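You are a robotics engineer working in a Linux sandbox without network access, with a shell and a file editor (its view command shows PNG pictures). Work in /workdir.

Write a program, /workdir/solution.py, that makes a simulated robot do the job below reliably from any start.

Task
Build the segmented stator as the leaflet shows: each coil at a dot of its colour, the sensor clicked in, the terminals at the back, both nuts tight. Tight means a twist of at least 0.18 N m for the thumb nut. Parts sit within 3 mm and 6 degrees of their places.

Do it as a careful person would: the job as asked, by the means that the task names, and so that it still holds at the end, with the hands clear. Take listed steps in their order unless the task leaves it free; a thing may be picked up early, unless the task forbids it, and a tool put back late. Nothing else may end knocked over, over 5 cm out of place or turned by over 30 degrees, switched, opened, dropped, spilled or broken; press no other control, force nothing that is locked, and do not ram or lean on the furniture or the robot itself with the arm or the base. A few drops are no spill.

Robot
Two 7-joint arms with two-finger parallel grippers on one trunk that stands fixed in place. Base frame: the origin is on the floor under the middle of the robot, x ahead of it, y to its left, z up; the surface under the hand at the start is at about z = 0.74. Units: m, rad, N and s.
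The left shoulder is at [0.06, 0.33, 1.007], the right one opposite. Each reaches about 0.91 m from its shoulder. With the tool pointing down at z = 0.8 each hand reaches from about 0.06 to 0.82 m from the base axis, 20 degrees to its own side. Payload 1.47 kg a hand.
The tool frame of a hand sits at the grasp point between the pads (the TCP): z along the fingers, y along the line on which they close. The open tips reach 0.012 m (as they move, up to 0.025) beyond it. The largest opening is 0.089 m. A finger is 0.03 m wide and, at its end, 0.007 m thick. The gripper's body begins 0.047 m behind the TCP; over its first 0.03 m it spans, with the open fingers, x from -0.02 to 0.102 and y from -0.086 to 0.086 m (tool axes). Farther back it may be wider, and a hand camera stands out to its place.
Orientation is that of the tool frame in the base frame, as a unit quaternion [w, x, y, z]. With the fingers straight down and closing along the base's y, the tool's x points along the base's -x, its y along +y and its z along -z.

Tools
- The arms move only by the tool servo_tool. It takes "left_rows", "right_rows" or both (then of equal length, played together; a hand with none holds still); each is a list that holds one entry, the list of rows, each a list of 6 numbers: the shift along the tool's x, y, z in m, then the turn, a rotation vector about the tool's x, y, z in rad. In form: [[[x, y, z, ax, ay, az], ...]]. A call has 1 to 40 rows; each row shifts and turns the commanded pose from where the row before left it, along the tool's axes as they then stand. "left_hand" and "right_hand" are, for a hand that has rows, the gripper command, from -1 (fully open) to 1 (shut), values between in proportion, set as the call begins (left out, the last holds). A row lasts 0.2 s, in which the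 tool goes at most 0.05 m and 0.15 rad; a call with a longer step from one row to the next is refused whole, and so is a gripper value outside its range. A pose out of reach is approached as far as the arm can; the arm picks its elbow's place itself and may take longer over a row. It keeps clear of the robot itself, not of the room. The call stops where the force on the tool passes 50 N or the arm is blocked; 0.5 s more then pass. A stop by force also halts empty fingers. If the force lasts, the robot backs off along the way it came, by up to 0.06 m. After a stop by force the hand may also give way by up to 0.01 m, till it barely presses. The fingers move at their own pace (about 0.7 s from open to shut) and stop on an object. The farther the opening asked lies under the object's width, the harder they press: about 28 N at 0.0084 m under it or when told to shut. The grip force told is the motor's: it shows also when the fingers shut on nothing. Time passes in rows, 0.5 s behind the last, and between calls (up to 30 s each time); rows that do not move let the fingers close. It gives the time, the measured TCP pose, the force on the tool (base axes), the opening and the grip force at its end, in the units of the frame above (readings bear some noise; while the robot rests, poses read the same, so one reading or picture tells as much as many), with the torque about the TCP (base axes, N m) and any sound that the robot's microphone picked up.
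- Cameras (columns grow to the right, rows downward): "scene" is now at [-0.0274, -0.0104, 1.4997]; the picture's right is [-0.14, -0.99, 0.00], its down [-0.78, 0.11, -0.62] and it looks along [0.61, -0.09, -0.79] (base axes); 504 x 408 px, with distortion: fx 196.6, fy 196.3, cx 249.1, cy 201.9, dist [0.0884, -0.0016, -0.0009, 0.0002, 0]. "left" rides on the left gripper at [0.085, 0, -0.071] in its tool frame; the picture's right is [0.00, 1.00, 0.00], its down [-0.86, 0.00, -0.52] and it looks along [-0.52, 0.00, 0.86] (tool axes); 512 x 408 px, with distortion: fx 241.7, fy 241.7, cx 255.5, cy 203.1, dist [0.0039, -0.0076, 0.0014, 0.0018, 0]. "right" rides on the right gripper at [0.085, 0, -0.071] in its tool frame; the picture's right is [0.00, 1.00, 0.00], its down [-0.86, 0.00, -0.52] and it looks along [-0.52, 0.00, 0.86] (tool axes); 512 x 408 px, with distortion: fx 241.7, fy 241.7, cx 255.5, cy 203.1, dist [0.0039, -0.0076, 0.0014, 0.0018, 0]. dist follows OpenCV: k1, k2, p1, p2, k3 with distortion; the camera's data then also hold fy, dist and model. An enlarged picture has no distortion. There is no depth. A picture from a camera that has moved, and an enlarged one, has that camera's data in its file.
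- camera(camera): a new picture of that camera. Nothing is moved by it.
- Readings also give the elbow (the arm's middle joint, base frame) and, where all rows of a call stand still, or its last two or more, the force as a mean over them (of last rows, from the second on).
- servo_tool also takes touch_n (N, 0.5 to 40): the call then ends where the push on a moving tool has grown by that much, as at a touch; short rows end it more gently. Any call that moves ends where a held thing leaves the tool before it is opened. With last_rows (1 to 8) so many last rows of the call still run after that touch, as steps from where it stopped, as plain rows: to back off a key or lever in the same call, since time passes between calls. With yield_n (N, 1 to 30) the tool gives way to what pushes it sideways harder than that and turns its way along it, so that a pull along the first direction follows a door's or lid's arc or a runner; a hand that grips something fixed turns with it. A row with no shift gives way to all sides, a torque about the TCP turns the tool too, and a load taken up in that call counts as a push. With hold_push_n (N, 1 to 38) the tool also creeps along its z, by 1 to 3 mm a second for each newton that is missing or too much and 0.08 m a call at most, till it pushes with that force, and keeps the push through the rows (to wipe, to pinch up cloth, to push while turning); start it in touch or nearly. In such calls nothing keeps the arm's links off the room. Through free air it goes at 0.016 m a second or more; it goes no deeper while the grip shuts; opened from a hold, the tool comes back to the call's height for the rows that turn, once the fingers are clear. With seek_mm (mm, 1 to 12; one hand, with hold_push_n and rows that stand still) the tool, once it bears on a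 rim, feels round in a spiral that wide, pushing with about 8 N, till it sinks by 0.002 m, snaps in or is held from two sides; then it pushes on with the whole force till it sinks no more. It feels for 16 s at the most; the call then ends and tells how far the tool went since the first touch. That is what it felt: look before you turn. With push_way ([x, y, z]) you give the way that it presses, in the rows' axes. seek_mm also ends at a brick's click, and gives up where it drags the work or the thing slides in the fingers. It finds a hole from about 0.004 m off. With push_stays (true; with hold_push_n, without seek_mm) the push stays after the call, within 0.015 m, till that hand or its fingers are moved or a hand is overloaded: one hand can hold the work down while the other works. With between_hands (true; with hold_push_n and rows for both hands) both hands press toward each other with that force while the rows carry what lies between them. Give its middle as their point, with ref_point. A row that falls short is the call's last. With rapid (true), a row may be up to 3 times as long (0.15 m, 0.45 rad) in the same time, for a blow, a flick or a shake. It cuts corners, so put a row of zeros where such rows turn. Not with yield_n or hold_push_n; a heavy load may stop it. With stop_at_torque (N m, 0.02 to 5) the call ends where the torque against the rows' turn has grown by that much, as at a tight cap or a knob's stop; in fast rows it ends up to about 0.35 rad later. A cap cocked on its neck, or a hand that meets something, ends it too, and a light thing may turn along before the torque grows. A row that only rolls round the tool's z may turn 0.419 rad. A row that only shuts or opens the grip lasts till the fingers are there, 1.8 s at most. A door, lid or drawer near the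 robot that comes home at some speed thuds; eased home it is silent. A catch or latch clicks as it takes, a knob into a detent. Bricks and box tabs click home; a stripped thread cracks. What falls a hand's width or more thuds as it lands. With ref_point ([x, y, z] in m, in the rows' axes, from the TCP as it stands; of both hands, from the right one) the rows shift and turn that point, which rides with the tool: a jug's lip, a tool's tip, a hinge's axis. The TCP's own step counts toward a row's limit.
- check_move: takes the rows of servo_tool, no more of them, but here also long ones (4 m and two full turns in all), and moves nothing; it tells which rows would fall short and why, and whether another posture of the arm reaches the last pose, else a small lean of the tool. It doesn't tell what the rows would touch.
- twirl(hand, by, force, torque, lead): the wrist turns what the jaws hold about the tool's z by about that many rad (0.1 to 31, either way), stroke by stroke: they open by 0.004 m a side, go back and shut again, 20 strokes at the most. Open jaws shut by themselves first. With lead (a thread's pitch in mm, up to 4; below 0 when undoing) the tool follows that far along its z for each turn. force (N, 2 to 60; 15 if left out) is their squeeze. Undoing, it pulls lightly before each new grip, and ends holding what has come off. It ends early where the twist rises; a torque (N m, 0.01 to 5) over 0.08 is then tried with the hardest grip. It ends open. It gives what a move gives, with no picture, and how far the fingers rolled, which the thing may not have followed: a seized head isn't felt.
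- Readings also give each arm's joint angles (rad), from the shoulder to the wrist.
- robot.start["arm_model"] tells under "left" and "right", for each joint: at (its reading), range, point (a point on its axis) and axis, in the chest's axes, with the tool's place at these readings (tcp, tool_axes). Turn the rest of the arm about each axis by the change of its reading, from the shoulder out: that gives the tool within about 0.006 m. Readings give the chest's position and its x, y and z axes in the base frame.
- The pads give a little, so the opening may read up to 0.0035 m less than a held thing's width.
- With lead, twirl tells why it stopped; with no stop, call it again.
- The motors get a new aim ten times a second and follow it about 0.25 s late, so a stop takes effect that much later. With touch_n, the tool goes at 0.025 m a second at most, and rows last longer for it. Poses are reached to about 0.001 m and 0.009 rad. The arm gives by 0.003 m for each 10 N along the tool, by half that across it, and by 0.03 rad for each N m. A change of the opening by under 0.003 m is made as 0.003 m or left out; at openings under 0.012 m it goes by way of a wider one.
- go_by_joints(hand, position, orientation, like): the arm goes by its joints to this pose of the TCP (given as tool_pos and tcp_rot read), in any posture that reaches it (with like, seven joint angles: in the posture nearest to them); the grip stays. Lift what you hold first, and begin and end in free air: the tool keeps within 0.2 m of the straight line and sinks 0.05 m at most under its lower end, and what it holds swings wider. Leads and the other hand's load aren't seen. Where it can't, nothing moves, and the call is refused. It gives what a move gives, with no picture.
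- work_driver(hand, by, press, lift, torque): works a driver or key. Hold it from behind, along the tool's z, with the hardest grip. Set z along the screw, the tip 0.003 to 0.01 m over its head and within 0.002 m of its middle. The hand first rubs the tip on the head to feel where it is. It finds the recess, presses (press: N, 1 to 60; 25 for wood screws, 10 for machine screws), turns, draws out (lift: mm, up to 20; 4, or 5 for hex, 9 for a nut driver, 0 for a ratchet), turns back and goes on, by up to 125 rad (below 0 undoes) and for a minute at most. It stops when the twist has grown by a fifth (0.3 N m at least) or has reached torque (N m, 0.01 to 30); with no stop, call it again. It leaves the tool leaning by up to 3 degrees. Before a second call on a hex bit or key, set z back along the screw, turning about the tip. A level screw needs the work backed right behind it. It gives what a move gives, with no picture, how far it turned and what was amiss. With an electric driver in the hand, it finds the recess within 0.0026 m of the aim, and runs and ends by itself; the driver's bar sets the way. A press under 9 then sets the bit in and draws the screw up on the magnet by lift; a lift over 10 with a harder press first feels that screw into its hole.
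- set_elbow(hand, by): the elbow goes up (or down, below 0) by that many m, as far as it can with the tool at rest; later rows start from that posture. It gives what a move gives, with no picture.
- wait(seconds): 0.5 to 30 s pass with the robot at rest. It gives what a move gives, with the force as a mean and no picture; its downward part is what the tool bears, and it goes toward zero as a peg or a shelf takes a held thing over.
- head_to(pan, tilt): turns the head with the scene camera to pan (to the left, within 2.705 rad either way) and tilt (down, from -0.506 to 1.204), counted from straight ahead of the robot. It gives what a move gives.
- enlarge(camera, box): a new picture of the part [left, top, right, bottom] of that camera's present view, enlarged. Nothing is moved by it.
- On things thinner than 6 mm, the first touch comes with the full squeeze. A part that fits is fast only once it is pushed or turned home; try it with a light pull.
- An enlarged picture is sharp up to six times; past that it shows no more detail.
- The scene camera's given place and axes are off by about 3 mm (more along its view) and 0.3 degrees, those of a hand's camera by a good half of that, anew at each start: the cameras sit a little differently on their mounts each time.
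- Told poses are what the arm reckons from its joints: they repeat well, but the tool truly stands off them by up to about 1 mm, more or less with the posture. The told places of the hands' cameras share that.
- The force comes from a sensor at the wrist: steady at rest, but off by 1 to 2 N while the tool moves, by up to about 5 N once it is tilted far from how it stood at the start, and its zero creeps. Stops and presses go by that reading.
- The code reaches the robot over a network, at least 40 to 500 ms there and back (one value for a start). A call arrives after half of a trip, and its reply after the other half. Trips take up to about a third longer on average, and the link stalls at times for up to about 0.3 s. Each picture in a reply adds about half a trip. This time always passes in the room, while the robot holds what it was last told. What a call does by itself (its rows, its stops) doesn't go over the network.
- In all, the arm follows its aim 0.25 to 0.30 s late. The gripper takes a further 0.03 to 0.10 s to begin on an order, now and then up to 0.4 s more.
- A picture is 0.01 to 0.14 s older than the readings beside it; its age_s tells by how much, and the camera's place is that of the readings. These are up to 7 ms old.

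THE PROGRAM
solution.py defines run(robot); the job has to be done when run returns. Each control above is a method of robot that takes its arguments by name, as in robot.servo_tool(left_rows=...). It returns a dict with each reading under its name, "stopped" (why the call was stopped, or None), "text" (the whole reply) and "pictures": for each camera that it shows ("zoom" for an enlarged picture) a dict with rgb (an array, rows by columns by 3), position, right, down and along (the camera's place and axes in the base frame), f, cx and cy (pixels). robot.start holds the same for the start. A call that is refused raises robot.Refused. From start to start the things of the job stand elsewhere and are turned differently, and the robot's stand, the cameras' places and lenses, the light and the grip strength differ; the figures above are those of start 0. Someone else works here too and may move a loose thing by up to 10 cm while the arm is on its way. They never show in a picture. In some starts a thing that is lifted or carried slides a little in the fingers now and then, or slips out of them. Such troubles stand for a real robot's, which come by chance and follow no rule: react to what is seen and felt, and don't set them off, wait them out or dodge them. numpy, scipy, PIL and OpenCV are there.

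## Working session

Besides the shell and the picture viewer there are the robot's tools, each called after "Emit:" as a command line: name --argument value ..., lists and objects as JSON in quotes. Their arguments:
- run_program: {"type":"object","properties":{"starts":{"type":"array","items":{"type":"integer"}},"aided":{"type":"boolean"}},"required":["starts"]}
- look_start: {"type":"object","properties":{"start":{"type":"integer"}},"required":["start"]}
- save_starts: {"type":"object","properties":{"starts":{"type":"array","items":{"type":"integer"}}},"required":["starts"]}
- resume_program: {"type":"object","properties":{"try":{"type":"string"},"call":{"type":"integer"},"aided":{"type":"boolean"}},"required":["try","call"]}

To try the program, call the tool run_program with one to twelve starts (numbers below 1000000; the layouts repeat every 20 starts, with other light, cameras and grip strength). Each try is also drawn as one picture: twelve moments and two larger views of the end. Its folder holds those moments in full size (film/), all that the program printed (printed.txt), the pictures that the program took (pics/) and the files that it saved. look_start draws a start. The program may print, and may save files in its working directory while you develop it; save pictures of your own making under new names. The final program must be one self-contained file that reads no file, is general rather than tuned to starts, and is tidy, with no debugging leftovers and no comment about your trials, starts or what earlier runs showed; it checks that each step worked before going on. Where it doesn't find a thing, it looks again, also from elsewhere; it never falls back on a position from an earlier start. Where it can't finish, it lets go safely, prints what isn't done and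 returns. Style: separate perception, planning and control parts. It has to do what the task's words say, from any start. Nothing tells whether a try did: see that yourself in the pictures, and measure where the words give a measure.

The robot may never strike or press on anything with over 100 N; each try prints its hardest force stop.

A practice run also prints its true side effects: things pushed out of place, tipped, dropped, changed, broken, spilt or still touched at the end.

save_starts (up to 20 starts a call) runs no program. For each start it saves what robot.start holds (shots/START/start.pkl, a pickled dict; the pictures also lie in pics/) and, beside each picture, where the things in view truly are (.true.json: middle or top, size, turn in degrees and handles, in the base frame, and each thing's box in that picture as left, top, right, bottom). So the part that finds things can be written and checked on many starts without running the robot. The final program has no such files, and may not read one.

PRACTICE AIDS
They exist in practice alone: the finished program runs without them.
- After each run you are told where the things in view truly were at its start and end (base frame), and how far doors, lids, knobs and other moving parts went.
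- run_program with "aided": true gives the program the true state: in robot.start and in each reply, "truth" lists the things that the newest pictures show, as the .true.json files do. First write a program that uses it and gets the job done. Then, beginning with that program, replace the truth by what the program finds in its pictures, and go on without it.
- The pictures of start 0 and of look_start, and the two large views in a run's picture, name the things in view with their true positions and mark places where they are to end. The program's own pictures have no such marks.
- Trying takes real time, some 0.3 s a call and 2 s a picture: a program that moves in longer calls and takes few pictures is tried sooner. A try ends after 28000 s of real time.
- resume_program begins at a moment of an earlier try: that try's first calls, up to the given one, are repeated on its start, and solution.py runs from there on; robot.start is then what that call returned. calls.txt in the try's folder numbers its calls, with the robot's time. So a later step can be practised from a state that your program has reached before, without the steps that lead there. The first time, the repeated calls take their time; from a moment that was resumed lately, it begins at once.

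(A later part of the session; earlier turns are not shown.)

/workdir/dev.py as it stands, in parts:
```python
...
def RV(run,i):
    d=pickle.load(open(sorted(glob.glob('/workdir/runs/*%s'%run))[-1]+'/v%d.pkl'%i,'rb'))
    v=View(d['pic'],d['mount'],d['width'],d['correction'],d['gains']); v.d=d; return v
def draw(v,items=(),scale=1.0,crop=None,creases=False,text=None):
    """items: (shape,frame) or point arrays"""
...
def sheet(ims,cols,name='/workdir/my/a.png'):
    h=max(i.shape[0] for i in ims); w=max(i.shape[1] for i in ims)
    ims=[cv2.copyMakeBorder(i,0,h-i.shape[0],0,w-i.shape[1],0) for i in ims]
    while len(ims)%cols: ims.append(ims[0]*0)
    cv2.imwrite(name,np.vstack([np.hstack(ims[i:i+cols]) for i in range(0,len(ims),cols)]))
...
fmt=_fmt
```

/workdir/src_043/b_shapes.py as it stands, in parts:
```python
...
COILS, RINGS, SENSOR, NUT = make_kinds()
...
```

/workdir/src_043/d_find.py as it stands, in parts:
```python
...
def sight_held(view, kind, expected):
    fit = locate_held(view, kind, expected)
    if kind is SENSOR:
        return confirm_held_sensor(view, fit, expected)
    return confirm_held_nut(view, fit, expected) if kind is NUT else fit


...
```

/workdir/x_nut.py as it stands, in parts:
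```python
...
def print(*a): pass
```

```bash
cd /workdir; cat src/f_plan.py
```

```text
# Heights over the bench: over everything on it, over the loose parts alone, and over the small round ones alone.
CRUISE, SKIM, LOW_SKIM = 120 * MM, 62 * MM, 30 * MM
RELEASE = 5 * MM
RAIL_HEIGHT, TRAY_HEIGHT = 14 * MM, 4 * MM
# How high over the bench the hands pass a ring, and from how far they come straight at each other.
MEETING_HEIGHT, STAND_OFF = 210 * MM, 100 * MM


def clearance(tool, width, points):
    """About how far the hand at a pose keeps from some points."""
    local = carry(inv(tool), points)
    hand = hand_shape(round(width, 4))
    local = local[np.all((local > hand.corners.min(axis=0) - 0.01) & (local < hand.corners.max(axis=0) + 0.01), axis=1)]
    if not len(local):
        return 0.01
    return min((local @ planes[:, :3].T + planes[:, 3]).max(axis=1).min() for planes in hand.solids)


def hand_bottom(tool, width):
    return carry(tool, hand_shape(round(width, 4)).corners)[:, 2].min()


def stays_over(tool, width, floor):
    """Whether the hand at a pose comes from above, by 18 degrees at least, and keeps over a height."""
    return tool[2, 2] < -0.3 and hand_bottom(tool, width) > floor + 0.6 * MM


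def crowding(room):
    return max(0.0, 4 * MM - room) / (1.5 * MM)


def firm(picks):
    return [pick for pick in picks if pick[2] < 10]


def likeness(tool, other):
    """From 1 for two poses of the fingers that are the same to 0."""
    off = inv(tool) @ other
    return np.exp(-(norm(off[:3, 3]) / (25 * MM)) ** 2 - (2 - off[2, 2] - abs(off[1, 1])) / 0.07)


def rail_risk(height):
    """The cost of finger tips at a height by a ring: they are safe over the rack's rails, or where the ring hangs below them."""
    return 0.0 if height > RAIL_HEIGHT - 1.5 * MM else 0.5 + abs(height - 6 * MM) / (2 * MM)


@dataclass
class Seat:
    """The poses that a thing may end in, its play in them, and three heights over them.

    At `entry` it first meets anything, up to `drop` it may be let go for want
    of room, and up to `proud` it counts as in if it stops there twice.
    """
    frames: list
    play: float = 0.8 * MM
    entry: float = 0.0
    drop: float = 2 * MM
    proud: float = 3 * MM
    final: bool = True

    def holding(self, thing):
        """The pose that a thing has all but fallen into, or None."""
        for frame in self.frames:
            off = inv(frame) @ thing.frame
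            turn = tilt_of(off) if thing.kind.round else norm(turn_of(off))
            if norm(off[:2, 3]) < 3 * MM and abs(off[2, 3]) < self.proud and turn < 6 * DEG:
                return frame
        return None


def ways_to_lie(kind, frame):
    """The turns in which a thing may be put down: its usual ones, and failing those the one that it has."""
    return kind.rests + [pose(turn=frame[:3, :3])]


def bench_seat(kind, rest, spot):
    """The seat for a thing that is to lie in some way at a spot; on its side, its top is toward the robot."""
    frames = [upright_first(kind, kind.resting(rest, spot, yaw)) for yaw in all_round(30 * DEG)]
    return Seat([frame for frame in frames if frame[0, 2] < 0.1], entry=8 * MM, drop=12 * MM, proud=16 * MM, final=False)


@dataclass(eq=False)
class Held:
    """A thing in a hand."""
    kind: Kind
    in_tool: np.ndarray
    width: float

    def __post_init__(self):
        """A round thing's frame is rolled so that the fingers come from the side of its x, or else close along its y."""
        if self.kind.round:
            side = -self.in_tool[2, :2]
            side = side if norm(side) > 0.2 else np.cross(self.in_tool[1, :3], UP)
            self.in_tool = self.in_tool @ spin(z=np.arctan2(side[1], side[0]))

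    @property
    def sag(self):
        """How much lower it may hang if it has turned in the fingers."""
        return 0.12 * norm(carry(self.in_tool, self.kind.shape.points), axis=1).max()


@dataclass
class Plan:
    """Which arm takes a thing how, and where it brings it; without a seat, the other hand is to take it over."""
    arm: str
    grasp: Grasp
    opening: float
    seat: Seat
    cost: float


class Planner:
    def __init__(self, bench, kinematics):
        self.bench, self.kinematics = bench, kinematics

    def cruising(self, arm, tool, width, held=None):
        """The pose over a tool's pose in which the hand and its load pass over everything; far out, the hand leans to get there."""
        kinematics = self.kinematics[arm]
        axis = unit(np.cross(tool[:3, 3] - kinematics.shoulder, UP))
        for lean in (0, 5 * DEG, 10 * DEG):
            over = pose(tool[:3, 3], (spin(*lean * axis) @ tool)[:3, :3])
            bottom = hand_bottom(over, width)
            if held:
                bottom = min(bottom, held.kind.shape.lowest(over @ held.in_tool) - held.sag)
            over = raised(over, max(0.0, self.bench.table_z + CRUISE - bottom))
            if not kinematics.stretched(over):
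                break
        return over

    def carrying(self, poses, held):
        """The poses of a way, each as low as lets the hand and its load pass, so that a thing that slips has not far to fall."""
        bench = self.bench
        floors = np.clip(ndimage.maximum_filter(bench.heights(), 11) + 10 * MM, LOW_SKIM if held.kind.round else SKIM, CRUISE)
        parts = ((hand_shape(round(held.width, 4)).points, 0.0), (carry(held.in_tool, held.kind.shape.points), held.sag))

        def lift(points):
            return bench.table_z + (floors[bench.cells_of(points)] - points[:, 2]).max()

        heights = [tool[2, 3] + max(lift(carry(tool, points)) + sag for points, sag in parts) for tool in poses]
        heights = ndimage.maximum_filter1d(heights, 3)
        slopes = 25 * MM * np.abs(np.subtract.outer(range(len(poses)), range(len(poses))))
        return [raised(tool, height - tool[2, 3]) for tool, height in zip(poses, (heights - slopes).max(axis=1))]

    def route(self, arm, start, roll, tool, held):
        """The way of a held thing to over a pose. A round one comes to the housing from outside, as it would be lost in the bore."""
        kinematics, over = self.kinematics[arm], self.cruising(arm, tool, held.width, held)
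        outward = ((tool @ held.in_tool)[:3, 3] - self.bench.housing[:3, 3]) * (1, 1, 0)
        outside = shift(*(0.06 * unit(outward))) @ over
        if held.kind.round and norm(outward) < 0.08 and kinematics.reaches(outside):
            way = kinematics.way_between(start, outside, roll) + kinematics.way_between(outside, over)
        else:
            way = kinematics.way_between(start, over, roll)
        return self.carrying([start] + way, held)

    def passes_high(self, arm, joints, target, width):
        """Whether the hand stays over everything when the joints go evenly to a pose."""
        kinematics = self.kinematics[arm]
        last = kinematics.solve(target)
        return last is not None and all(hand_bottom(kinematics.chain(between)[0], width) > self.bench.table_z + CRUISE - 5 * MM
                                        for between in np.linspace(joints, last, 12))

    def picks(self, thing, without=None, fitting=False):
        """The grasps that have room at a thing where it lies, each with its opening and cost; the cheapest first."""
        bench, picks = self.bench, []
        points = bench.obstacles(without or thing)
        points = points[norm(points - thing.frame[:3, 3], axis=1) < 0.38]
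        floor = np.clip(thing.points[:, 2].min(), bench.table_z, bench.table_z + (0 if thing.kind.hollow else TRAY_HEIGHT))
        for grasp in thing.kind.grasps:
            tool = thing.frame @ grasp.tool
            if fitting > grasp.fitting or not stays_over(tool, grasp.width, floor):
                continue
            misses = sum(likeness(tool, miss) for miss in bench.misses)
            cost = grasp.cost + 5 * misses
            if thing.kind.hollow:
                cost += rail_risk(hand_bottom(tool, grasp.width + 10 * MM) - bench.table_z)
            for spare, dislike in ((10 * MM, 0), (6 * MM, 1.5)) if misses < 2.5 else ():
                room = min(clearance(raised(tool, 2 * MM), grasp.width + spare, points), clearance(tool, grasp.width, points) + 2 * MM)
                if room > 2 * MM and stays_over(tool, grasp.width + spare, floor):
                    picks.append((grasp, grasp.width + spare, cost + dislike + crowding(room)))
                    break
        return sorted(picks, key=lambda pick: pick[2])

    def release_height(self, tool, width, drop, points):
        """How far over a pose the hand has to let go for want of room, and its cost; or None."""
        for height in np.arange(0, drop + 0.1 * MM, 0.5 * MM):
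            above = raised(tool, height)
            if not stays_over(above, width, self.bench.table_z) or clearance(above, width, points) < 0.7 * MM:
                continue
            room = clearance(raised(above, 3 * MM), width + RELEASE, points)
            if room > 1.5 * MM:
                return height, crowding(room) + height / (8 * MM)
        return None

    def placings(self, arm, held, seat, without=None, leeway=0.15):
        """The ways to bring a held thing to a seat: the thing's pose, the height to let go at, and the cost."""
        points = self.bench.obstacles(without)
        points = points[norm(points - seat.frames[0][:3, 3], axis=1) < 0.38]
        for frame in seat.frames:
            tool = frame @ inv(held.in_tool)
            if not stays_over(tool, held.width, self.bench.table_z - seat.drop):
                continue
            if self.kinematics[arm].reaches(tool, self.cruising(arm, tool, held.width, held), leeway=leeway):
                release = self.release_height(tool, held.width, seat.drop, points)
                if release:
                    yield frame, *release

    def direct(self, thing, seat, arms, picks):
        """The best plan that brings a thing to a seat in one grasp, or None; the first arm is liked best."""
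        best, floor = None, self.bench.table_z - seat.drop
        for grasp, opening, cost in picks:
            tool = thing.frame @ grasp.tool
            held = Held(thing.kind, inv(grasp.tool), grasp.width)
            suits = grasp.fitting >= seat.final and any(stays_over(frame @ inv(held.in_tool), grasp.width, floor) for frame in seat.frames)
            for order, arm in enumerate(arms if suits else []):
                if best and cost + 2 * order >= best.cost - 0.2:
                    continue
                if self.kinematics[arm].reaches(tool, self.cruising(arm, tool, opening)):
                    for _, _, more in self.placings(arm, held, seat, thing):
                        if best is None or cost + 2 * order + more < best.cost:
                            best = Plan(arm, grasp, opening, seat, cost + 2 * order + more)
        return best

    def free_spots(self, kind, without=None):
        """Places with room for a thing and the fingers: bare ones, those near the housing first, then those that its like have left."""
        bench = self.bench
        obstacles = bench.obstacles(without)[:, :2]
        room = ndimage.distance_transform_edt(bench.bare & (bench.heights(without) == 0)) * CELL
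        cost = norm(bench.cells - bench.housing[:3, 3] * (1, 1, 0) + 0.1 * X, axis=2) - 3 * np.minimum(room, kind.size + 0.03)
        cost[(room < kind.size + 0.005) | (bench.cells[..., 0] > bench.housing[0, 3] + 0.1)] = np.inf
        spots = []
        while np.isfinite(cost).any() and len(spots) < 5:
            spots.append(bench.cells[np.unravel_index(cost.argmin(), cost.shape)] + bench.table_z * UP)
            cost[norm(bench.cells[..., :2] - spots[-1][:2], axis=2) < 0.07] = np.inf
        left = [np.r_[thing.frame[:2, 3], thing.points[:, 2].min()] for thing in bench.vacated
                if thing.kind.hollow == kind.hollow and thing.kind.round == kind.round]
        gaps = [norm(obstacles - spot[:2], axis=1).min() for spot in left]
        return spots + [left[number] for number in np.argsort(gaps)[::-1][:4] if gaps[number] > kind.size + 2 * MM]

    def spare_seats(self, kind, frame):
        """Seats on the bench for a thing that is at a pose, the handiest first."""
        return (bench_seat(kind, rest, spot) for rest, spot in itertools.product(ways_to_lie(kind, frame), self.free_spots(kind)))

    def place_aside(self, arm, tool, held):
        """A seat on the bench that a held thing can be brought to, or None."""
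        seats = self.spare_seats(held.kind, tool @ held.in_tool)
        return next((seat for seat in seats if any(self.placings(arm, held, seat, leeway=0.05))), None)

    def first_plan(self, thing, seats, arms, picks):
        """The plan that brings a thing to the first of some seats that it can be brought to, or None."""
        return next(filter(None, (self.direct(thing, seat, arms, picks) for seat in seats)), None) if picks else None

    def plan(self, thing, seat, arms):
        """A plan to a seat, or else to a place on the bench from which the thing gets on; in a firm grasp if there is one."""
        picks = self.picks(thing)
        if thing.kind.hollow and picks and picks[0][0].from_below:
            return self.overturning(thing, arms, picks)
        plans = (self.first_plan(thing, itertools.chain([seat], self.stopovers(thing, seat, arms, some)), arms, some)
                 for some in (firm(picks), picks))
        return next(filter(None, plans), None)

    def stopovers(self, thing, seat, arms, picks):
        """Seats on the bench from which the next grasp brings a thing to its seat, or else lays it in a handier way."""
        kind, spots = thing.kind, self.free_spots(thing.kind, thing)
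        for (number, rest), spot in itertools.product(enumerate(ways_to_lie(kind, thing.frame)), spots):
            spare = bench_seat(kind, rest, spot)
            if self.direct(thing, spare, arms, picks):
                onward = [seat] + [bench_seat(kind, handier, spot) for handier in kind.rests[:number]]
                moved = [Thing(kind, frame, 1.0) for frame in spare.frames]
                yield replace(spare, frames=[each.frame for each in moved
                                             if self.first_plan(each, onward, arms, firm(self.picks(each, thing, not number)))])

    def overturning(self, thing, arms, picks):
        """A plan that takes a ring by its underside, or None."""
        for (grasp, opening, cost), arm in itertools.product(picks, arms):
            tool = thing.frame @ grasp.tool
            if grasp.from_below and self.kinematics[arm].reaches(tool, self.cruising(arm, tool, opening)):
                return Plan(arm, grasp, opening, None, cost)
        return None

    def clearing(self, thing, arms):
        """A plan that takes a thing out of the way, or None."""
        return self.first_plan(thing, self.spare_seats(thing.kind, thing.frame), arms, self.picks(thing))

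    def meeting(self, giver, taker, held, seat):
        """The pose in which a hand offers a ring's top to the other, which faces it level with the camera up, and the other's grasp."""
        def dislike(grasp):
            suits = any(self.placings(taker, Held(held.kind, inv(grasp.tool), grasp.width), seat))
            return grasp.cost - (held.in_tool @ grasp.tool)[0, 0] - 3 * suits

        grasps = sorted((grasp for grasp in held.kind.grasps if grasp.fitting), key=dislike)
        giver, taker = self.kinematics[giver], self.kinematics[taker]
        way = unit(giver.shoulder - taker.shoulder)
        for grasp, x in itertools.product(grasps, (0.45, 0.37, 0.53)):
            taking = pose((x, 0, self.bench.table_z + MEETING_HEIGHT), np.c_[UP, np.cross(way, UP), way])
            offering = taking @ inv(held.in_tool @ grasp.tool)
            if (norm((offering - taking)[:3, 3]) > 0.07 and hand_bottom(offering, held.width) > self.bench.table_z + CRUISE
                    and giver.reaches(offering, offering @ shift(z=-STAND_OFF)) and taker.reaches(taking, taking @ shift(z=-STAND_OFF))):
                return offering, grasp
        raise Trouble(f"the hands can't meet to turn the {held.kind.name} over")

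    def viewpoints(self, arm, mount, point, distance, pitches, askew=0.0):
        """Poses in reach from which a hand's camera looks at a point, or past it toward the arm's easy reach; the likeliest first."""
        kinematics = self.kinematics[arm]
        azimuth = np.arctan2(*(point - kinematics.shoulder)[1::-1])
        point = point + askew * heading(azimuth) * np.sign(0.45 - norm((point - kinematics.shoulder)[:2]))
        for pitch, turn in itertools.product(pitches, (1.6, -1.6, 0.7, -0.7, 2.4, -2.4, 3.1)):
            tool = spin(z=azimuth + turn) @ DOWN @ spin(y=pitch)
            tool[:3, 3] = point - carry(tool @ mount, distance * UP)
            tool = raised(tool, max(0.0, self.bench.table_z + CRUISE + 0.015 - hand_bottom(tool, 0.088)))
            behind = self.bench.housing is not None and tool[0, 3] > self.bench.housing[0, 3] + 0.09
            if not behind and kinematics.reaches(tool):
                yield tool

    def downright(self, arm, tips, like, width):
        """Poses in reach with the finger tips pointing down at a point, from those turned most like a pose."""
        kinematics = self.kinematics[arm]
        tools = (level(tips + finger_reach(width) * UP, yaw) @ DOWN for yaw in kinematics.nearest_yaws(like))
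        return (tool for tool in tools if kinematics.reaches(tool, self.cruising(arm, tool, width), leeway=0.05))

    def inspection_poses(self, arm, mount, thing, plan):
        """A pose beside a thing and one over it, from which the fingers hide as little as may be."""
        kinematics = self.kinematics[arm]
        tool = thing.frame @ plan.grasp.tool
        if tool[2, 2] > -0.95:
            tool = next(self.downright(arm, thing.frame[:3, 3], tool, plan.opening), tool)
        over = self.cruising(arm, tool, plan.opening)
        inward = unit((kinematics.shoulder - over[:3, 3]) * (1, 1, 0))
        asides = [shift(*(0.07 * carry(spin(z=turn * DEG), inward) + 0.01 * UP)) @ over for turn in (0, 45, -45, 90, -90, 180)]
        points = thing.frame[:3, 3] + circle(max(0.04, thing.kind.size))

        def hidden(aside):
            local = carry(inv(aside), points)
            seen = carry(inv(mount), local)
            outside = np.any(np.abs(seen[:, :2]) > seen[:, 2:] * (1.0, 0.8), axis=1)
            return round(5 * np.mean(outside | hidden_by(hand_shape(round(plan.opening, 4)).solids[:-2], mount[:3, 3], local)))

        return sorted(filter(kinematics.reaches, asides), key=hidden)[:1] + [over]

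    def views_round(self, arm, mount, point, distance, count):
        """Poses from which a hand's camera looks at a point from sides as far apart as its reach allows."""
        for askew in (0.0, 0.05, 0.1):
            poses = list(self.viewpoints(arm, mount, point, distance, (0.0, 0.3), askew))
            if len(poses) > count:
                break
        return self.spread(arm, poses, count, lambda a, b: apart(a @ mount, b @ mount))

    def calibration_poses(self, arm, mount, count):
        """Views of the housing that differ as much as the arm's reach allows."""
        poses = [tool for distance, pitches in ((0.19, (0.0, 0.3)), (0.27, (0.5, 0.0, -0.25)))
                 for tool in self.viewpoints(arm, mount, self.bench.housing[:3, 3], distance, pitches)]
        return self.spread(arm, poses, count, lambda a, b: norm(turn_of(inv(a) @ b)) + 6 * abs(a[2, 3] - b[2, 3]))

    def spread(self, arm, poses, count, difference):
        """Some of the poses that differ much from one another, in the order in which the wrist rolls through them."""
        chosen = poses[:1]
        while 0 < len(chosen) < min(count, len(poses)):
            chosen.append(max(poses, key=lambda tool: min(difference(tool, each) for each in chosen)))
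        return sorted(chosen, key=lambda tool: self.kinematics[arm].solve(tool)[6])
```

```bash
cd /workdir; sed -n 288,320p src/h_job.py; cat src/g_ctrl.py; grep -n "NUT" src/b_shapes.py src/a_head.py
```

```text
        self.rise()

    def close_on(self, kind, frame, grasp, opening):
        """Shuts the fingers on a thing at a pose, and opens them again unless they have it."""
        arm = self.arm
        arm.set_fingers(0)
        width, in_tool = arm.width, inv(arm.pose) @ frame
        log("width", width / MM, arm.read("wrist_force"))
        if not -4.5 * MM < width - grasp.width < 2.5 * MM:
            arm.set_fingers(opening)
            raise Trouble(f"the fingers closed to {width / MM:.0f} mm at the {kind.name}")
        in_tool[1, 3] = inv(grasp.tool)[1, 3]
        arm.held = Held(kind, in_tool, grasp.width)

    def hand_over(self, seat):
        """Turns the held ring over by passing it to the other hand, in a grasp that suits a seat; the empty hand backs off."""
        giver, taker = (self.arms[name] for name in self.arm_names())
        offering, grasp = self.planner.meeting(giver.name, taker.name, giver.held, seat)
        self.carry_over(offering)
        giver.go(offering, rest=2)
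        self.sight(False)
        kind, frame, opening = giver.held.kind, giver.pose @ giver.held.in_tool, grasp.width + 16 * MM
        log("meeting", giver.name, offering, frame, giver.joints)
        self.arm = taker
        self.go_to(frame @ grasp.tool @ shift(z=-STAND_OFF), opening)
        fit = fit_ring_near([taker.look(carry(frame, kind.shape.points), 0.03)], kind, frame)
        log("offered", fit.support, inv(frame) @ fit.frame)
        if fit.support < 0.5:
            raise Trouble(f"the {kind.name} is not seen where it is held out")
        tool = fit.frame @ grasp.tool
        try:
            taker.go(tool @ shift(z=-15 * MM))
            taker.feel(tool, 4)


# =============================================================================
# Control: the link to the robot, and the moves and the camera of one arm
# =============================================================================

WIDE_OPEN = 0.0888
# How far the arm is sent past a touch for each newton of push.
GIVE = 0.85 * MM
# How far off the wrist's force may read when the hand is level.
LEAN_ERROR = 5


class Link:
    """Calls the robot and keeps its newest readings and the sounds that it hears."""

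    def __init__(self, robot):
        self.robot = robot
        self.reading = dict(robot.start)
        self.heard = []

    def call(self, control, **arguments):
        try:
            reply = getattr(self.robot, control)(**arguments)
        except self.robot.Refused as refusal:
            raise Trouble(f"{control} was refused: {refusal}") from None
        self.reading.update(reply)
        self.heard += [line for line in reply["text"].splitlines() if line.startswith("heard")]
        return reply


class Arm:
    """`aim` is the pose last commanded, from which the robot counts its rows.

    `mount` is the camera's told pose in the tool's frame, taken from all
    pictures so far, since each single reading of the tool is noisy.
    """

    def __init__(self, link, name):
        self.link, self.name = link, name
        self.kinematics = Kinematics(link.reading, name)
        self.lens = link.reading["pictures"][name]
        self.mount = inv(self.pose) @ camera_pose(self.lens)
        self.mounts = [self.mount]
        self.correction, self.gains = np.eye(4), np.ones(3)
        self.housing = None
        self.aim = self.pose
        self.held = None

    def read(self, what):
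        return np.array(self.link.reading[f"{self.name}_{what}"], float)

    @property
    def pose(self):
        return pose(self.read("tool_pos"), Rotation.from_quat(np.roll(self.read("tcp_rot"), -1)).as_matrix())

    @property
    def joints(self):
        return self.read("joint angles")

    @property
    def awry(self):
        """Whether the elbow has swung aside from the posture that moves are planned in."""
        return abs(self.joints[2]) > 0.4

    @property
    def width(self):
        return float(np.clip(self.read("width"), 0, WIDE_OPEN))

    @property
    def grips(self):
        """Whether the thing that the hand took still keeps the fingers apart."""
        return self.width > 0.6 * self.held.width

    def is_at(self, target, slack):
        return norm(self.pose[:3, 3] - target[:3, 3]) < slack and norm(turn_of(inv(self.pose) @ target)) < 10 * slack

    def rows_to(self, target, step):
        change = inv(self.aim) @ target
        turn = turn_of(change)
        count = int(max(1, np.ceil(norm(change[:3, 3]) / step), np.ceil(norm(turn) / 0.145)))
        rows = [np.r_[change[:3, 3] @ spin(*(turn * i / count))[:3, :3], turn] / count for i in range(count)]
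        self.aim = target
        return [row.tolist() for row in rows]

    def move(self, *targets, step=0.03, width=None, rest=0, **options):
        """Goes straight from pose to pose, and gives why it stopped short, or None."""
        rows = [row for target in targets for row in self.rows_to(target, step)] + [[0.0] * 6] * rest
        if width is not None:
            options[f"{self.name}_hand"] = float(np.clip(1 - 2 * width / WIDE_OPEN, -1, 1))
        for first in range(0, len(rows), 40):
            reply = self.link.call("servo_tool", **{f"{self.name}_rows": [rows[first:first + 40]]}, **options)
            stopped = reply["stopped"] or ("out of reach" if "hand out of reach" in reply["text"] else None)
            if stopped:
                self.aim = self.pose
            if self.held and not self.grips:
                raise Trouble(f"the {self.held.kind.name} has left the fingers")
            if stopped:
                return stopped
        return None

    def go(self, *targets, **options):
        """A move that has to arrive, or nearly so where the arm's reach ends."""
        stopped = self.move(*targets, **options)
        if stopped and not (stopped == "out of reach" and targets and self.is_at(targets[-1], 5 * MM)):
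            raise Trouble(f"the {self.name} hand was stopped: {stopped}")

    def set_fingers(self, width):
        self.move(width=width, rest=1)

    def feel(self, target, force, by=()):
        """Shifts slowly toward a pose, by way of others, until something pushes back, and gives the height that is left."""
        corners = [each[:3, 3] for each in (self.aim, *by, target)]
        stopped = self.move(*by, target, step=4 * MM, touch_n=force + LEAN_ERROR * (1 - target[2, 2] ** 2))
        if stopped and "on the row's line" in stopped:
            line = np.linspace(corners[:-1], corners[1:], 300).reshape(-1, 3)
            self.aim = pose(line[norm(line - self.pose[:3, 3], axis=1).argmin()], target[:3, :3])
        return self.pose[2, 3] - target[2, 3]

    def swing(self, way, width=None, step=0.048):
        """Goes along a way through free air, and makes sure that it has come to its end."""
        target = way[-1]
        if not self.move(*way, step=step, width=width) and not self.is_at(target, 1.5 * MM):
            self.go(rest=2)
        if not self.is_at(target, 1.5 * MM):
            log("late", (self.pose - target)[:3, 3] / MM)
            self.aim = self.pose
            if not self.is_at(target, 5 * MM):
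                self.kinematics.barred.append(target)
                raise Trouble(f"the {self.name} hand did not get to {target[:3, 3].round(3)}")
            self.go(target)
            log("then", (self.pose - target)[:3, 3] / MM)

    def swing_to(self, target, width=None):
        self.swing(self.kinematics.way_between(self.aim, target, self.joints[6]), width)

    def repose(self, target):
        """Goes by the joints, ending at rest with the elbow up, and tells whether the robot found a way."""
        quaternion = np.roll(Rotation.from_matrix(target[:3, :3]).as_quat(), 1)
        try:
            reply = self.link.call("go_by_joints", hand=self.name, position=target[:3, 3].tolist(),
                                   orientation=quaternion.tolist(), like=self.kinematics.solve(target).tolist())
        except Trouble:
            return False
        self.aim = self.pose if reply["stopped"] else target
        self.link.call("wait", seconds=0.5)
        return not reply["stopped"]

    def twirl(self, angle, torque):
        """Screws down what is between the fingers, and tells whether the twist rose to the torque."""
        reply = self.link.call("twirl", hand=self.name, by=float(np.clip(angle, 0.1, 31)), torque=torque, lead=THREAD_PITCH / MM)
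        self.aim, self.held = self.pose, None
        log("twirl", angle, self.pose, reply["stopped"], " ".join(reply["text"].split("head pan")[1].splitlines()[1:3]))
        return "rose to the torque" in (reply["stopped"] or "")

    def look(self, points=None, margin=0.0):
        """An enlarged picture that takes in some points, or all that the camera sees."""
        middle = np.array([self.lens["cx"], self.lens["cy"]])
        limit = np.array(self.lens["rgb"].shape[1::-1]) - 4
        low, high = np.array([4, 4]), limit
        if points is not None:
            local = carry(inv(self.pose @ self.mount), points)
            depth = np.maximum(local[:, 2:], 0.03)
            pixels, spare = middle + self.lens["f"] * local[:, :2] / depth, self.lens["f"] * margin / depth
            low, high = np.clip((pixels - spare).min(axis=0), 4, limit), np.clip((pixels + spare).max(axis=0), 4, limit)
            half = np.minimum(max(45, *((high - low) / (2, 1.6))) * np.array([1, 0.8]), (limit - 4) / 2)
            centre = np.clip((low + high) / 2, 4 + half, limit - half)
            low, high = centre - half, centre + half
        picture = self.link.call("enlarge", camera=self.name, box=[int(round(side)) for side in (*low, *high)])["pictures"]["zoom"]
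        self.mounts.append(inv(self.pose) @ camera_pose(picture))
        self.mount = pose(np.median(self.mounts, axis=0)[:3, 3], Rotation.from_matrix(np.array(self.mounts)[:, :3, :3]).mean().as_matrix())
        return View(picture, self.mount, self.width, self.correction, self.gains)
src/b_shapes.py:109:NUT_RADIUS, NUT_HALF, NUT_HUB, NUT_FOOT = 12.8 * MM, 5 * MM, 6.5 * MM, 11 * MM
src/b_shapes.py:110:THREAD_PITCH, THREAD_START = 1 * MM, STUD_TOP + NUT_FOOT - 4.2 * MM
src/b_shapes.py:186:    shape = Shape(0.55 * MM).solid(lathe((NUT_RADIUS, -NUT_HALF), (NUT_RADIUS, NUT_HALF), count=96), 0.9 * MM)
src/b_shapes.py:187:    shape.solid(lathe((NUT_HUB, -NUT_FOOT), (NUT_HUB, -NUT_HALF), count=24), 1.5 * MM)
src/b_shapes.py:188:    return shape.wall(circle(3.3 * MM, 0, 32), -NUT_FOOT, NUT_HALF, inward=True)
src/b_shapes.py:302:    grasps, width = [], 2 * NUT_RADIUS
src/b_shapes.py:313:        grasps += pinch(7.5 * MM * side, -side, UP, 2 * NUT_HALF, 10, False, 1.5 * MM)
src/b_shapes.py:315:            grasps += pinch(aside * MM * side - (NUT_HALF + MM) * UP, UP, across, 2 * NUT_HUB, 11, False, 1.5 * MM)
src/b_shapes.py:376:COILS, RINGS, SENSOR, NUT = make_kinds()
```

```bash
cd /workdir; cat dev.py | head -70; sed -n 296,320p src/b_shapes.py; grep -n "def sight_held" -A28 src/d_find.py
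```

```text
import glob,pickle,time,json,sys
exec(''.join(open(f).read() for f in sorted(glob.glob('/workdir/src/*.py'))+['/workdir/devtail.py']))
np.set_printoptions(precision=4, suppress=True, linewidth=170)
_s=s0=pickle.load(open('/workdir/shots/0/start.pkl','rb'))
MOUNT0=inv(pose(_s['right_tool_pos'],DOWN[:3,:3]))@camera_pose(_s['pictures']['right'])
eR=np.load('/workdir/my/eR.npy'); eL=np.load('/workdir/my/eL.npy')
CR=pose(eR[5:8],eR[8:11]); CL=pose(eL[5:8],eL[8:11]); H0=level(eR[:3],eR[3])
KINDS={k.name:k for k in ALL_KINDS}
def V(p,c=np.eye(4),w=0.0888,g=1.0):
    if isinstance(p,str): p=pickle.load(open('/workdir/runs/'+p+'.pkl','rb'))
    return View(p,MOUNT0,w,c,g)
def RV(run,i):
    d=pickle.load(open(sorted(glob.glob('/workdir/runs/*%s'%run))[-1]+'/v%d.pkl'%i,'rb'))
    v=View(d['pic'],d['mount'],d['width'],d['correction'],d['gains']); v.d=d; return v
def draw(v,items=(),scale=1.0,crop=None,creases=False,text=None):
    """items: (shape,frame) or point arrays"""
    im=cv2.resize(np.clip(v.rgb[...,::-1],0,255).astype(np.uint8),None,fx=scale,fy=scale,interpolation=cv2.INTER_CUBIC)
    allp=[]
    for it in items:
        px=outline(v,it[0],it[1],creases)[1] if isinstance(it,tuple) else v.project(np.atleast_2d(it))
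        for u in px: cv2.circle(im,tuple(np.round(((u+0.5)*scale-0.5)*16).astype(int).tolist()),8,(0,255,0),-1,cv2.LINE_AA,4)
        allp.append(px)
    if crop:
        c=((np.vstack(allp).min(0)+np.vstack(allp).max(0))/2+0.5)*scale if len(allp) and len(np.vstack(allp)) else np.array(im.shape[1::-1])/2
        im=cv2.getRectSubPix(im,(crop,crop),tuple(np.round(c).tolist()))
    if text is not None: cv2.putText(im,str(text),(4,16),0,0.55,(255,0,255),2)
    return im
def sheet(ims,cols,name='/workdir/my/a.png'):
    h=max(i.shape[0] for i in ims); w=max(i.shape[1] for i in ims)
    ims=[cv2.copyMakeBorder(i,0,h-i.shape[0],0,w-i.shape[1],0) for i in ims]
    while len(ims)%cols: ims.append(ims[0]*0)
    cv2.imwrite(name,np.vstack([np.hstack(ims[i:i+cols]) for i in range(0,len(ims),cols)]))
def show(f): return _fmt(f.frame), round(float(f.support),2)
fmt=_fmt
            grasps += [replace(grasp, tool=face @ grasp.tool) for grasp in some]
    return grasps


def nut_grasps():
    """From the top to fit it, leaning to stand it up or turn it over, and for want of room off its middle, by its faces or its hub."""
    grasps, width = [], 2 * NUT_RADIUS
    for angle, depth in itertools.product(all_round(30 * DEG)[:6], (4, 0)):
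        grasps += pinch(-depth * MM * UP, -UP, heading(angle), width, (4 - depth) / 4)
    for angle in all_round(30 * DEG):
        side, across = heading(angle), heading(angle + np.pi / 2)
        for lean, aside in itertools.product((0, 20, 45, 90, 180), (0, 11)):
            way = leaning(side, lean * DEG)
            grasps += pinch(3 * MM * way + aside * MM * np.cross(way, across), way, across, width, 6 + lean / 60 + aside / 6, False)
        for lean, cost in ((110, 8), (120, 9)):
            way = leaning(side, lean * DEG)
            grasps += pinch(cornered((3.6 * UP - 2.5 * side) * MM, way, UP), way, across, width, cost, False, 1.5 * MM)
        grasps += pinch(7.5 * MM * side, -side, UP, 2 * NUT_HALF, 10, False, 1.5 * MM)
        for aside in (0, 11):
            grasps += pinch(aside * MM * side - (NUT_HALF + MM) * UP, UP, across, 2 * NUT_HUB, 11, False, 1.5 * MM)
    return grasps


def sensor_grasps():
    """From the top to fit it, from the pin's end if it stands on its head, and from the side that is up if it lies."""
367:def sight_held(view, kind, expected):
368-    fit = locate_held(view, kind, expected)
369-    if kind is SENSOR:
370-        return confirm_held_sensor(view, fit, expected)
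371-    return confirm_held_nut(view, fit, expected) if kind is NUT else fit
372-
373-
374-def locate_on_stud(view, expected):
375-    """A nut's pose on its stud, where only its height is in doubt."""
376-    slack = [0.4 * MM, 0.4 * MM, 3 * MM] + [0.001] * 3
377-    return max((refine([view], NUT.shape, NUT.paint, raised(expected, rise), slack) for rise in (0, 2.5 * MM, -2.5 * MM)),
378-               key=lambda fit: fit.support)
379-
380-
381-def find_post(views, table_z, near):
382-    """The sensor's holder, a grey post with a dark hole, if it stands near a place."""
383-    scores = []
384-    for view in views:
385-        plan = view.map(level((*near[:2], table_z + POST_HEIGHT)), 0.06, 0.5 * MM)
386-        grey = np.log(plan.rgb.min(axis=2) + 10)
387-        sectors = [plan.filtered(grey, circle(5 * MM, 0, 5, (0, 0), angle, angle + np.pi / 3)) for angle in all_round(np.pi / 3)]
388-        dark = np.log(plan.rgb.max(axis=2) + 10)
389-        scores.append(cv2.dilate(np.min(sectors, axis=0) - plan.filtered(dark, circle(MM, 0, 8)), np.ones((5, 5))))
390-    summits = plan.peaks(cv2.GaussianBlur(np.min(scores, axis=0), (0, 0), 2), 0.4, 0.02)
391-    return level(summits[0][0]) if summits else None
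392-
393-
394-CELL = 5 * MM
395-
```

```bash
cd /workdir; sed -n 318,366p src/d_find.py; cat > t40.py <<'E'
from dev import *
ims=[]
for i in (96,97,98,99):
    v=RV('044_start624',i); h=v.d['held']
    items=[]
    if h:
        fit=sight_held(v,NUT,v.tool@h[1]); print(i,fit.support,fmt(fit.frame)); items=[(NUT.shape,fit.frame)]
    ims.append(draw(v,items,1.0,text=i)); 
sheet(ims,2)
E
python t40.py
```

```text
        return fit_ring_near(views, kind, frame)
    turns = [frame[:3, :3]]
    fit = best_fit(views, kind, [frame], shifts, [5 * MM, 5 * MM, 2 * MM, 0.1, 0.1, 0.2])
    if fit.support > 0.75 and not kind.round:
        return fit
    if kind.round:
        turns += [(spin(z=yaw) @ rest)[:3, :3] for rest in kind.rests for yaw in all_round(30 * DEG)[:1 if abs(rest[2, 2]) > 0.99 else None]]
    pixel = views[-1].project(frame[:3, 3])
    guesses = [pose(views[-1].on_level(pixel, frame[2, 3] + rise), turn) for turn in turns for rise in (0, 4 * MM, -4 * MM, 8 * MM)]
    fit = max(fit, best_fit(views, kind, guesses, shifts, [5 * MM] * 3 + [0.2] * 3, 5), key=lambda each: each.support)
    if kind is SENSOR and abs(tilt_of(fit.frame) - 90 * DEG) < 5 * DEG:
        lying = shift(*fit.frame[:3, 3]) @ pointing(fit.frame[:3, 2] * (1, 1, 0))
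        return refine(views, kind.shape, kind.paint, lying, [2 * MM] * 3 + [1e-4, 1e-4, 0.05], 2 * MM)
    return fit


def locate_held(view, kind, expected):
    """A held thing's pose; it may have slid along the pads or turned between them, and a ring may have been levered up."""
    if kind.hollow:
        fit = fit_ring_near([view], kind, expected)
    else:
        fit = refine([view], kind.shape, kind.paint, expected, [1.5 * MM] * 3 + [0.02] * 3, 2 * MM)
    if fit.support > 0.7:
        return fit
    pads, slack = view.tool @ shift(z=20 * MM), [4 * MM] * 3 + [0.1] * 3
    slid = [shift(*view.tool[:3, 2] * slide) @ expected for slide in (0, 3 * MM, 6 * MM)]
    turns = lattice(np.arange(-15, 16, 3) if kind.hollow else [0], np.arange(-30, 31, 3)) * DEG
    turned = [pads @ spin(*turn) @ inv(pads) @ guess for turn in turns for guess in slid]
    shifts = np.arange(-10, 10.1, 0.7)[:, None] * MM * view.tool[:3, 0]
    others = [refine([view], kind.shape, kind.paint, guess, slack, 2 * MM) for guess in slid[1:]]
    other = max(*others, best_fit([view], kind, turned, shifts, slack), key=lambda each: each.support)
    other = fit_ring_near([view], kind, other.frame) if kind.hollow else other
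    return other if other.support > fit.support + 0.12 else fit


def confirm_held_sensor(view, fit, expected):
    """One picture does not tell the held sensor's tilt, so the end that faces the camera only bears out its expected pose."""
    end = SENSOR_HALF * UP * (1 if unit(carry(inv(expected), view.eye))[2] > 0.5 else -1)
    gap = norm(view.project(carry(fit.frame, end)) - view.project(carry(expected, end))) * view.pixel_size(expected[:3, 3])
    return Fit(expected, fit.support * (gap < 2.5 * MM))


def confirm_held_nut(view, fit, expected):
    """One picture tells the held nut's distance poorly, so that is as expected unless the nut has moved far."""
    ray, moved = unit(expected[:3, 3] - view.eye), (fit.frame - expected)[:3, 3]
    farther = (moved @ ray) * ray
    return replace(fit, frame=shift(*-farther) @ fit.frame) if norm(moved - farther) < 2 * MM and norm(farther) < 4 * MM else fit


96 0.6436781609195402 <[595.3, -74.6, 865.0] y119.1 t27.2>
97 0.7738095238095238 <[595.0, -75.4, 864.5] y120.1 t0.4>
98 0.8095238095238095 <[594.2, -74.8, 864.0] y120.1 t0.3>
```

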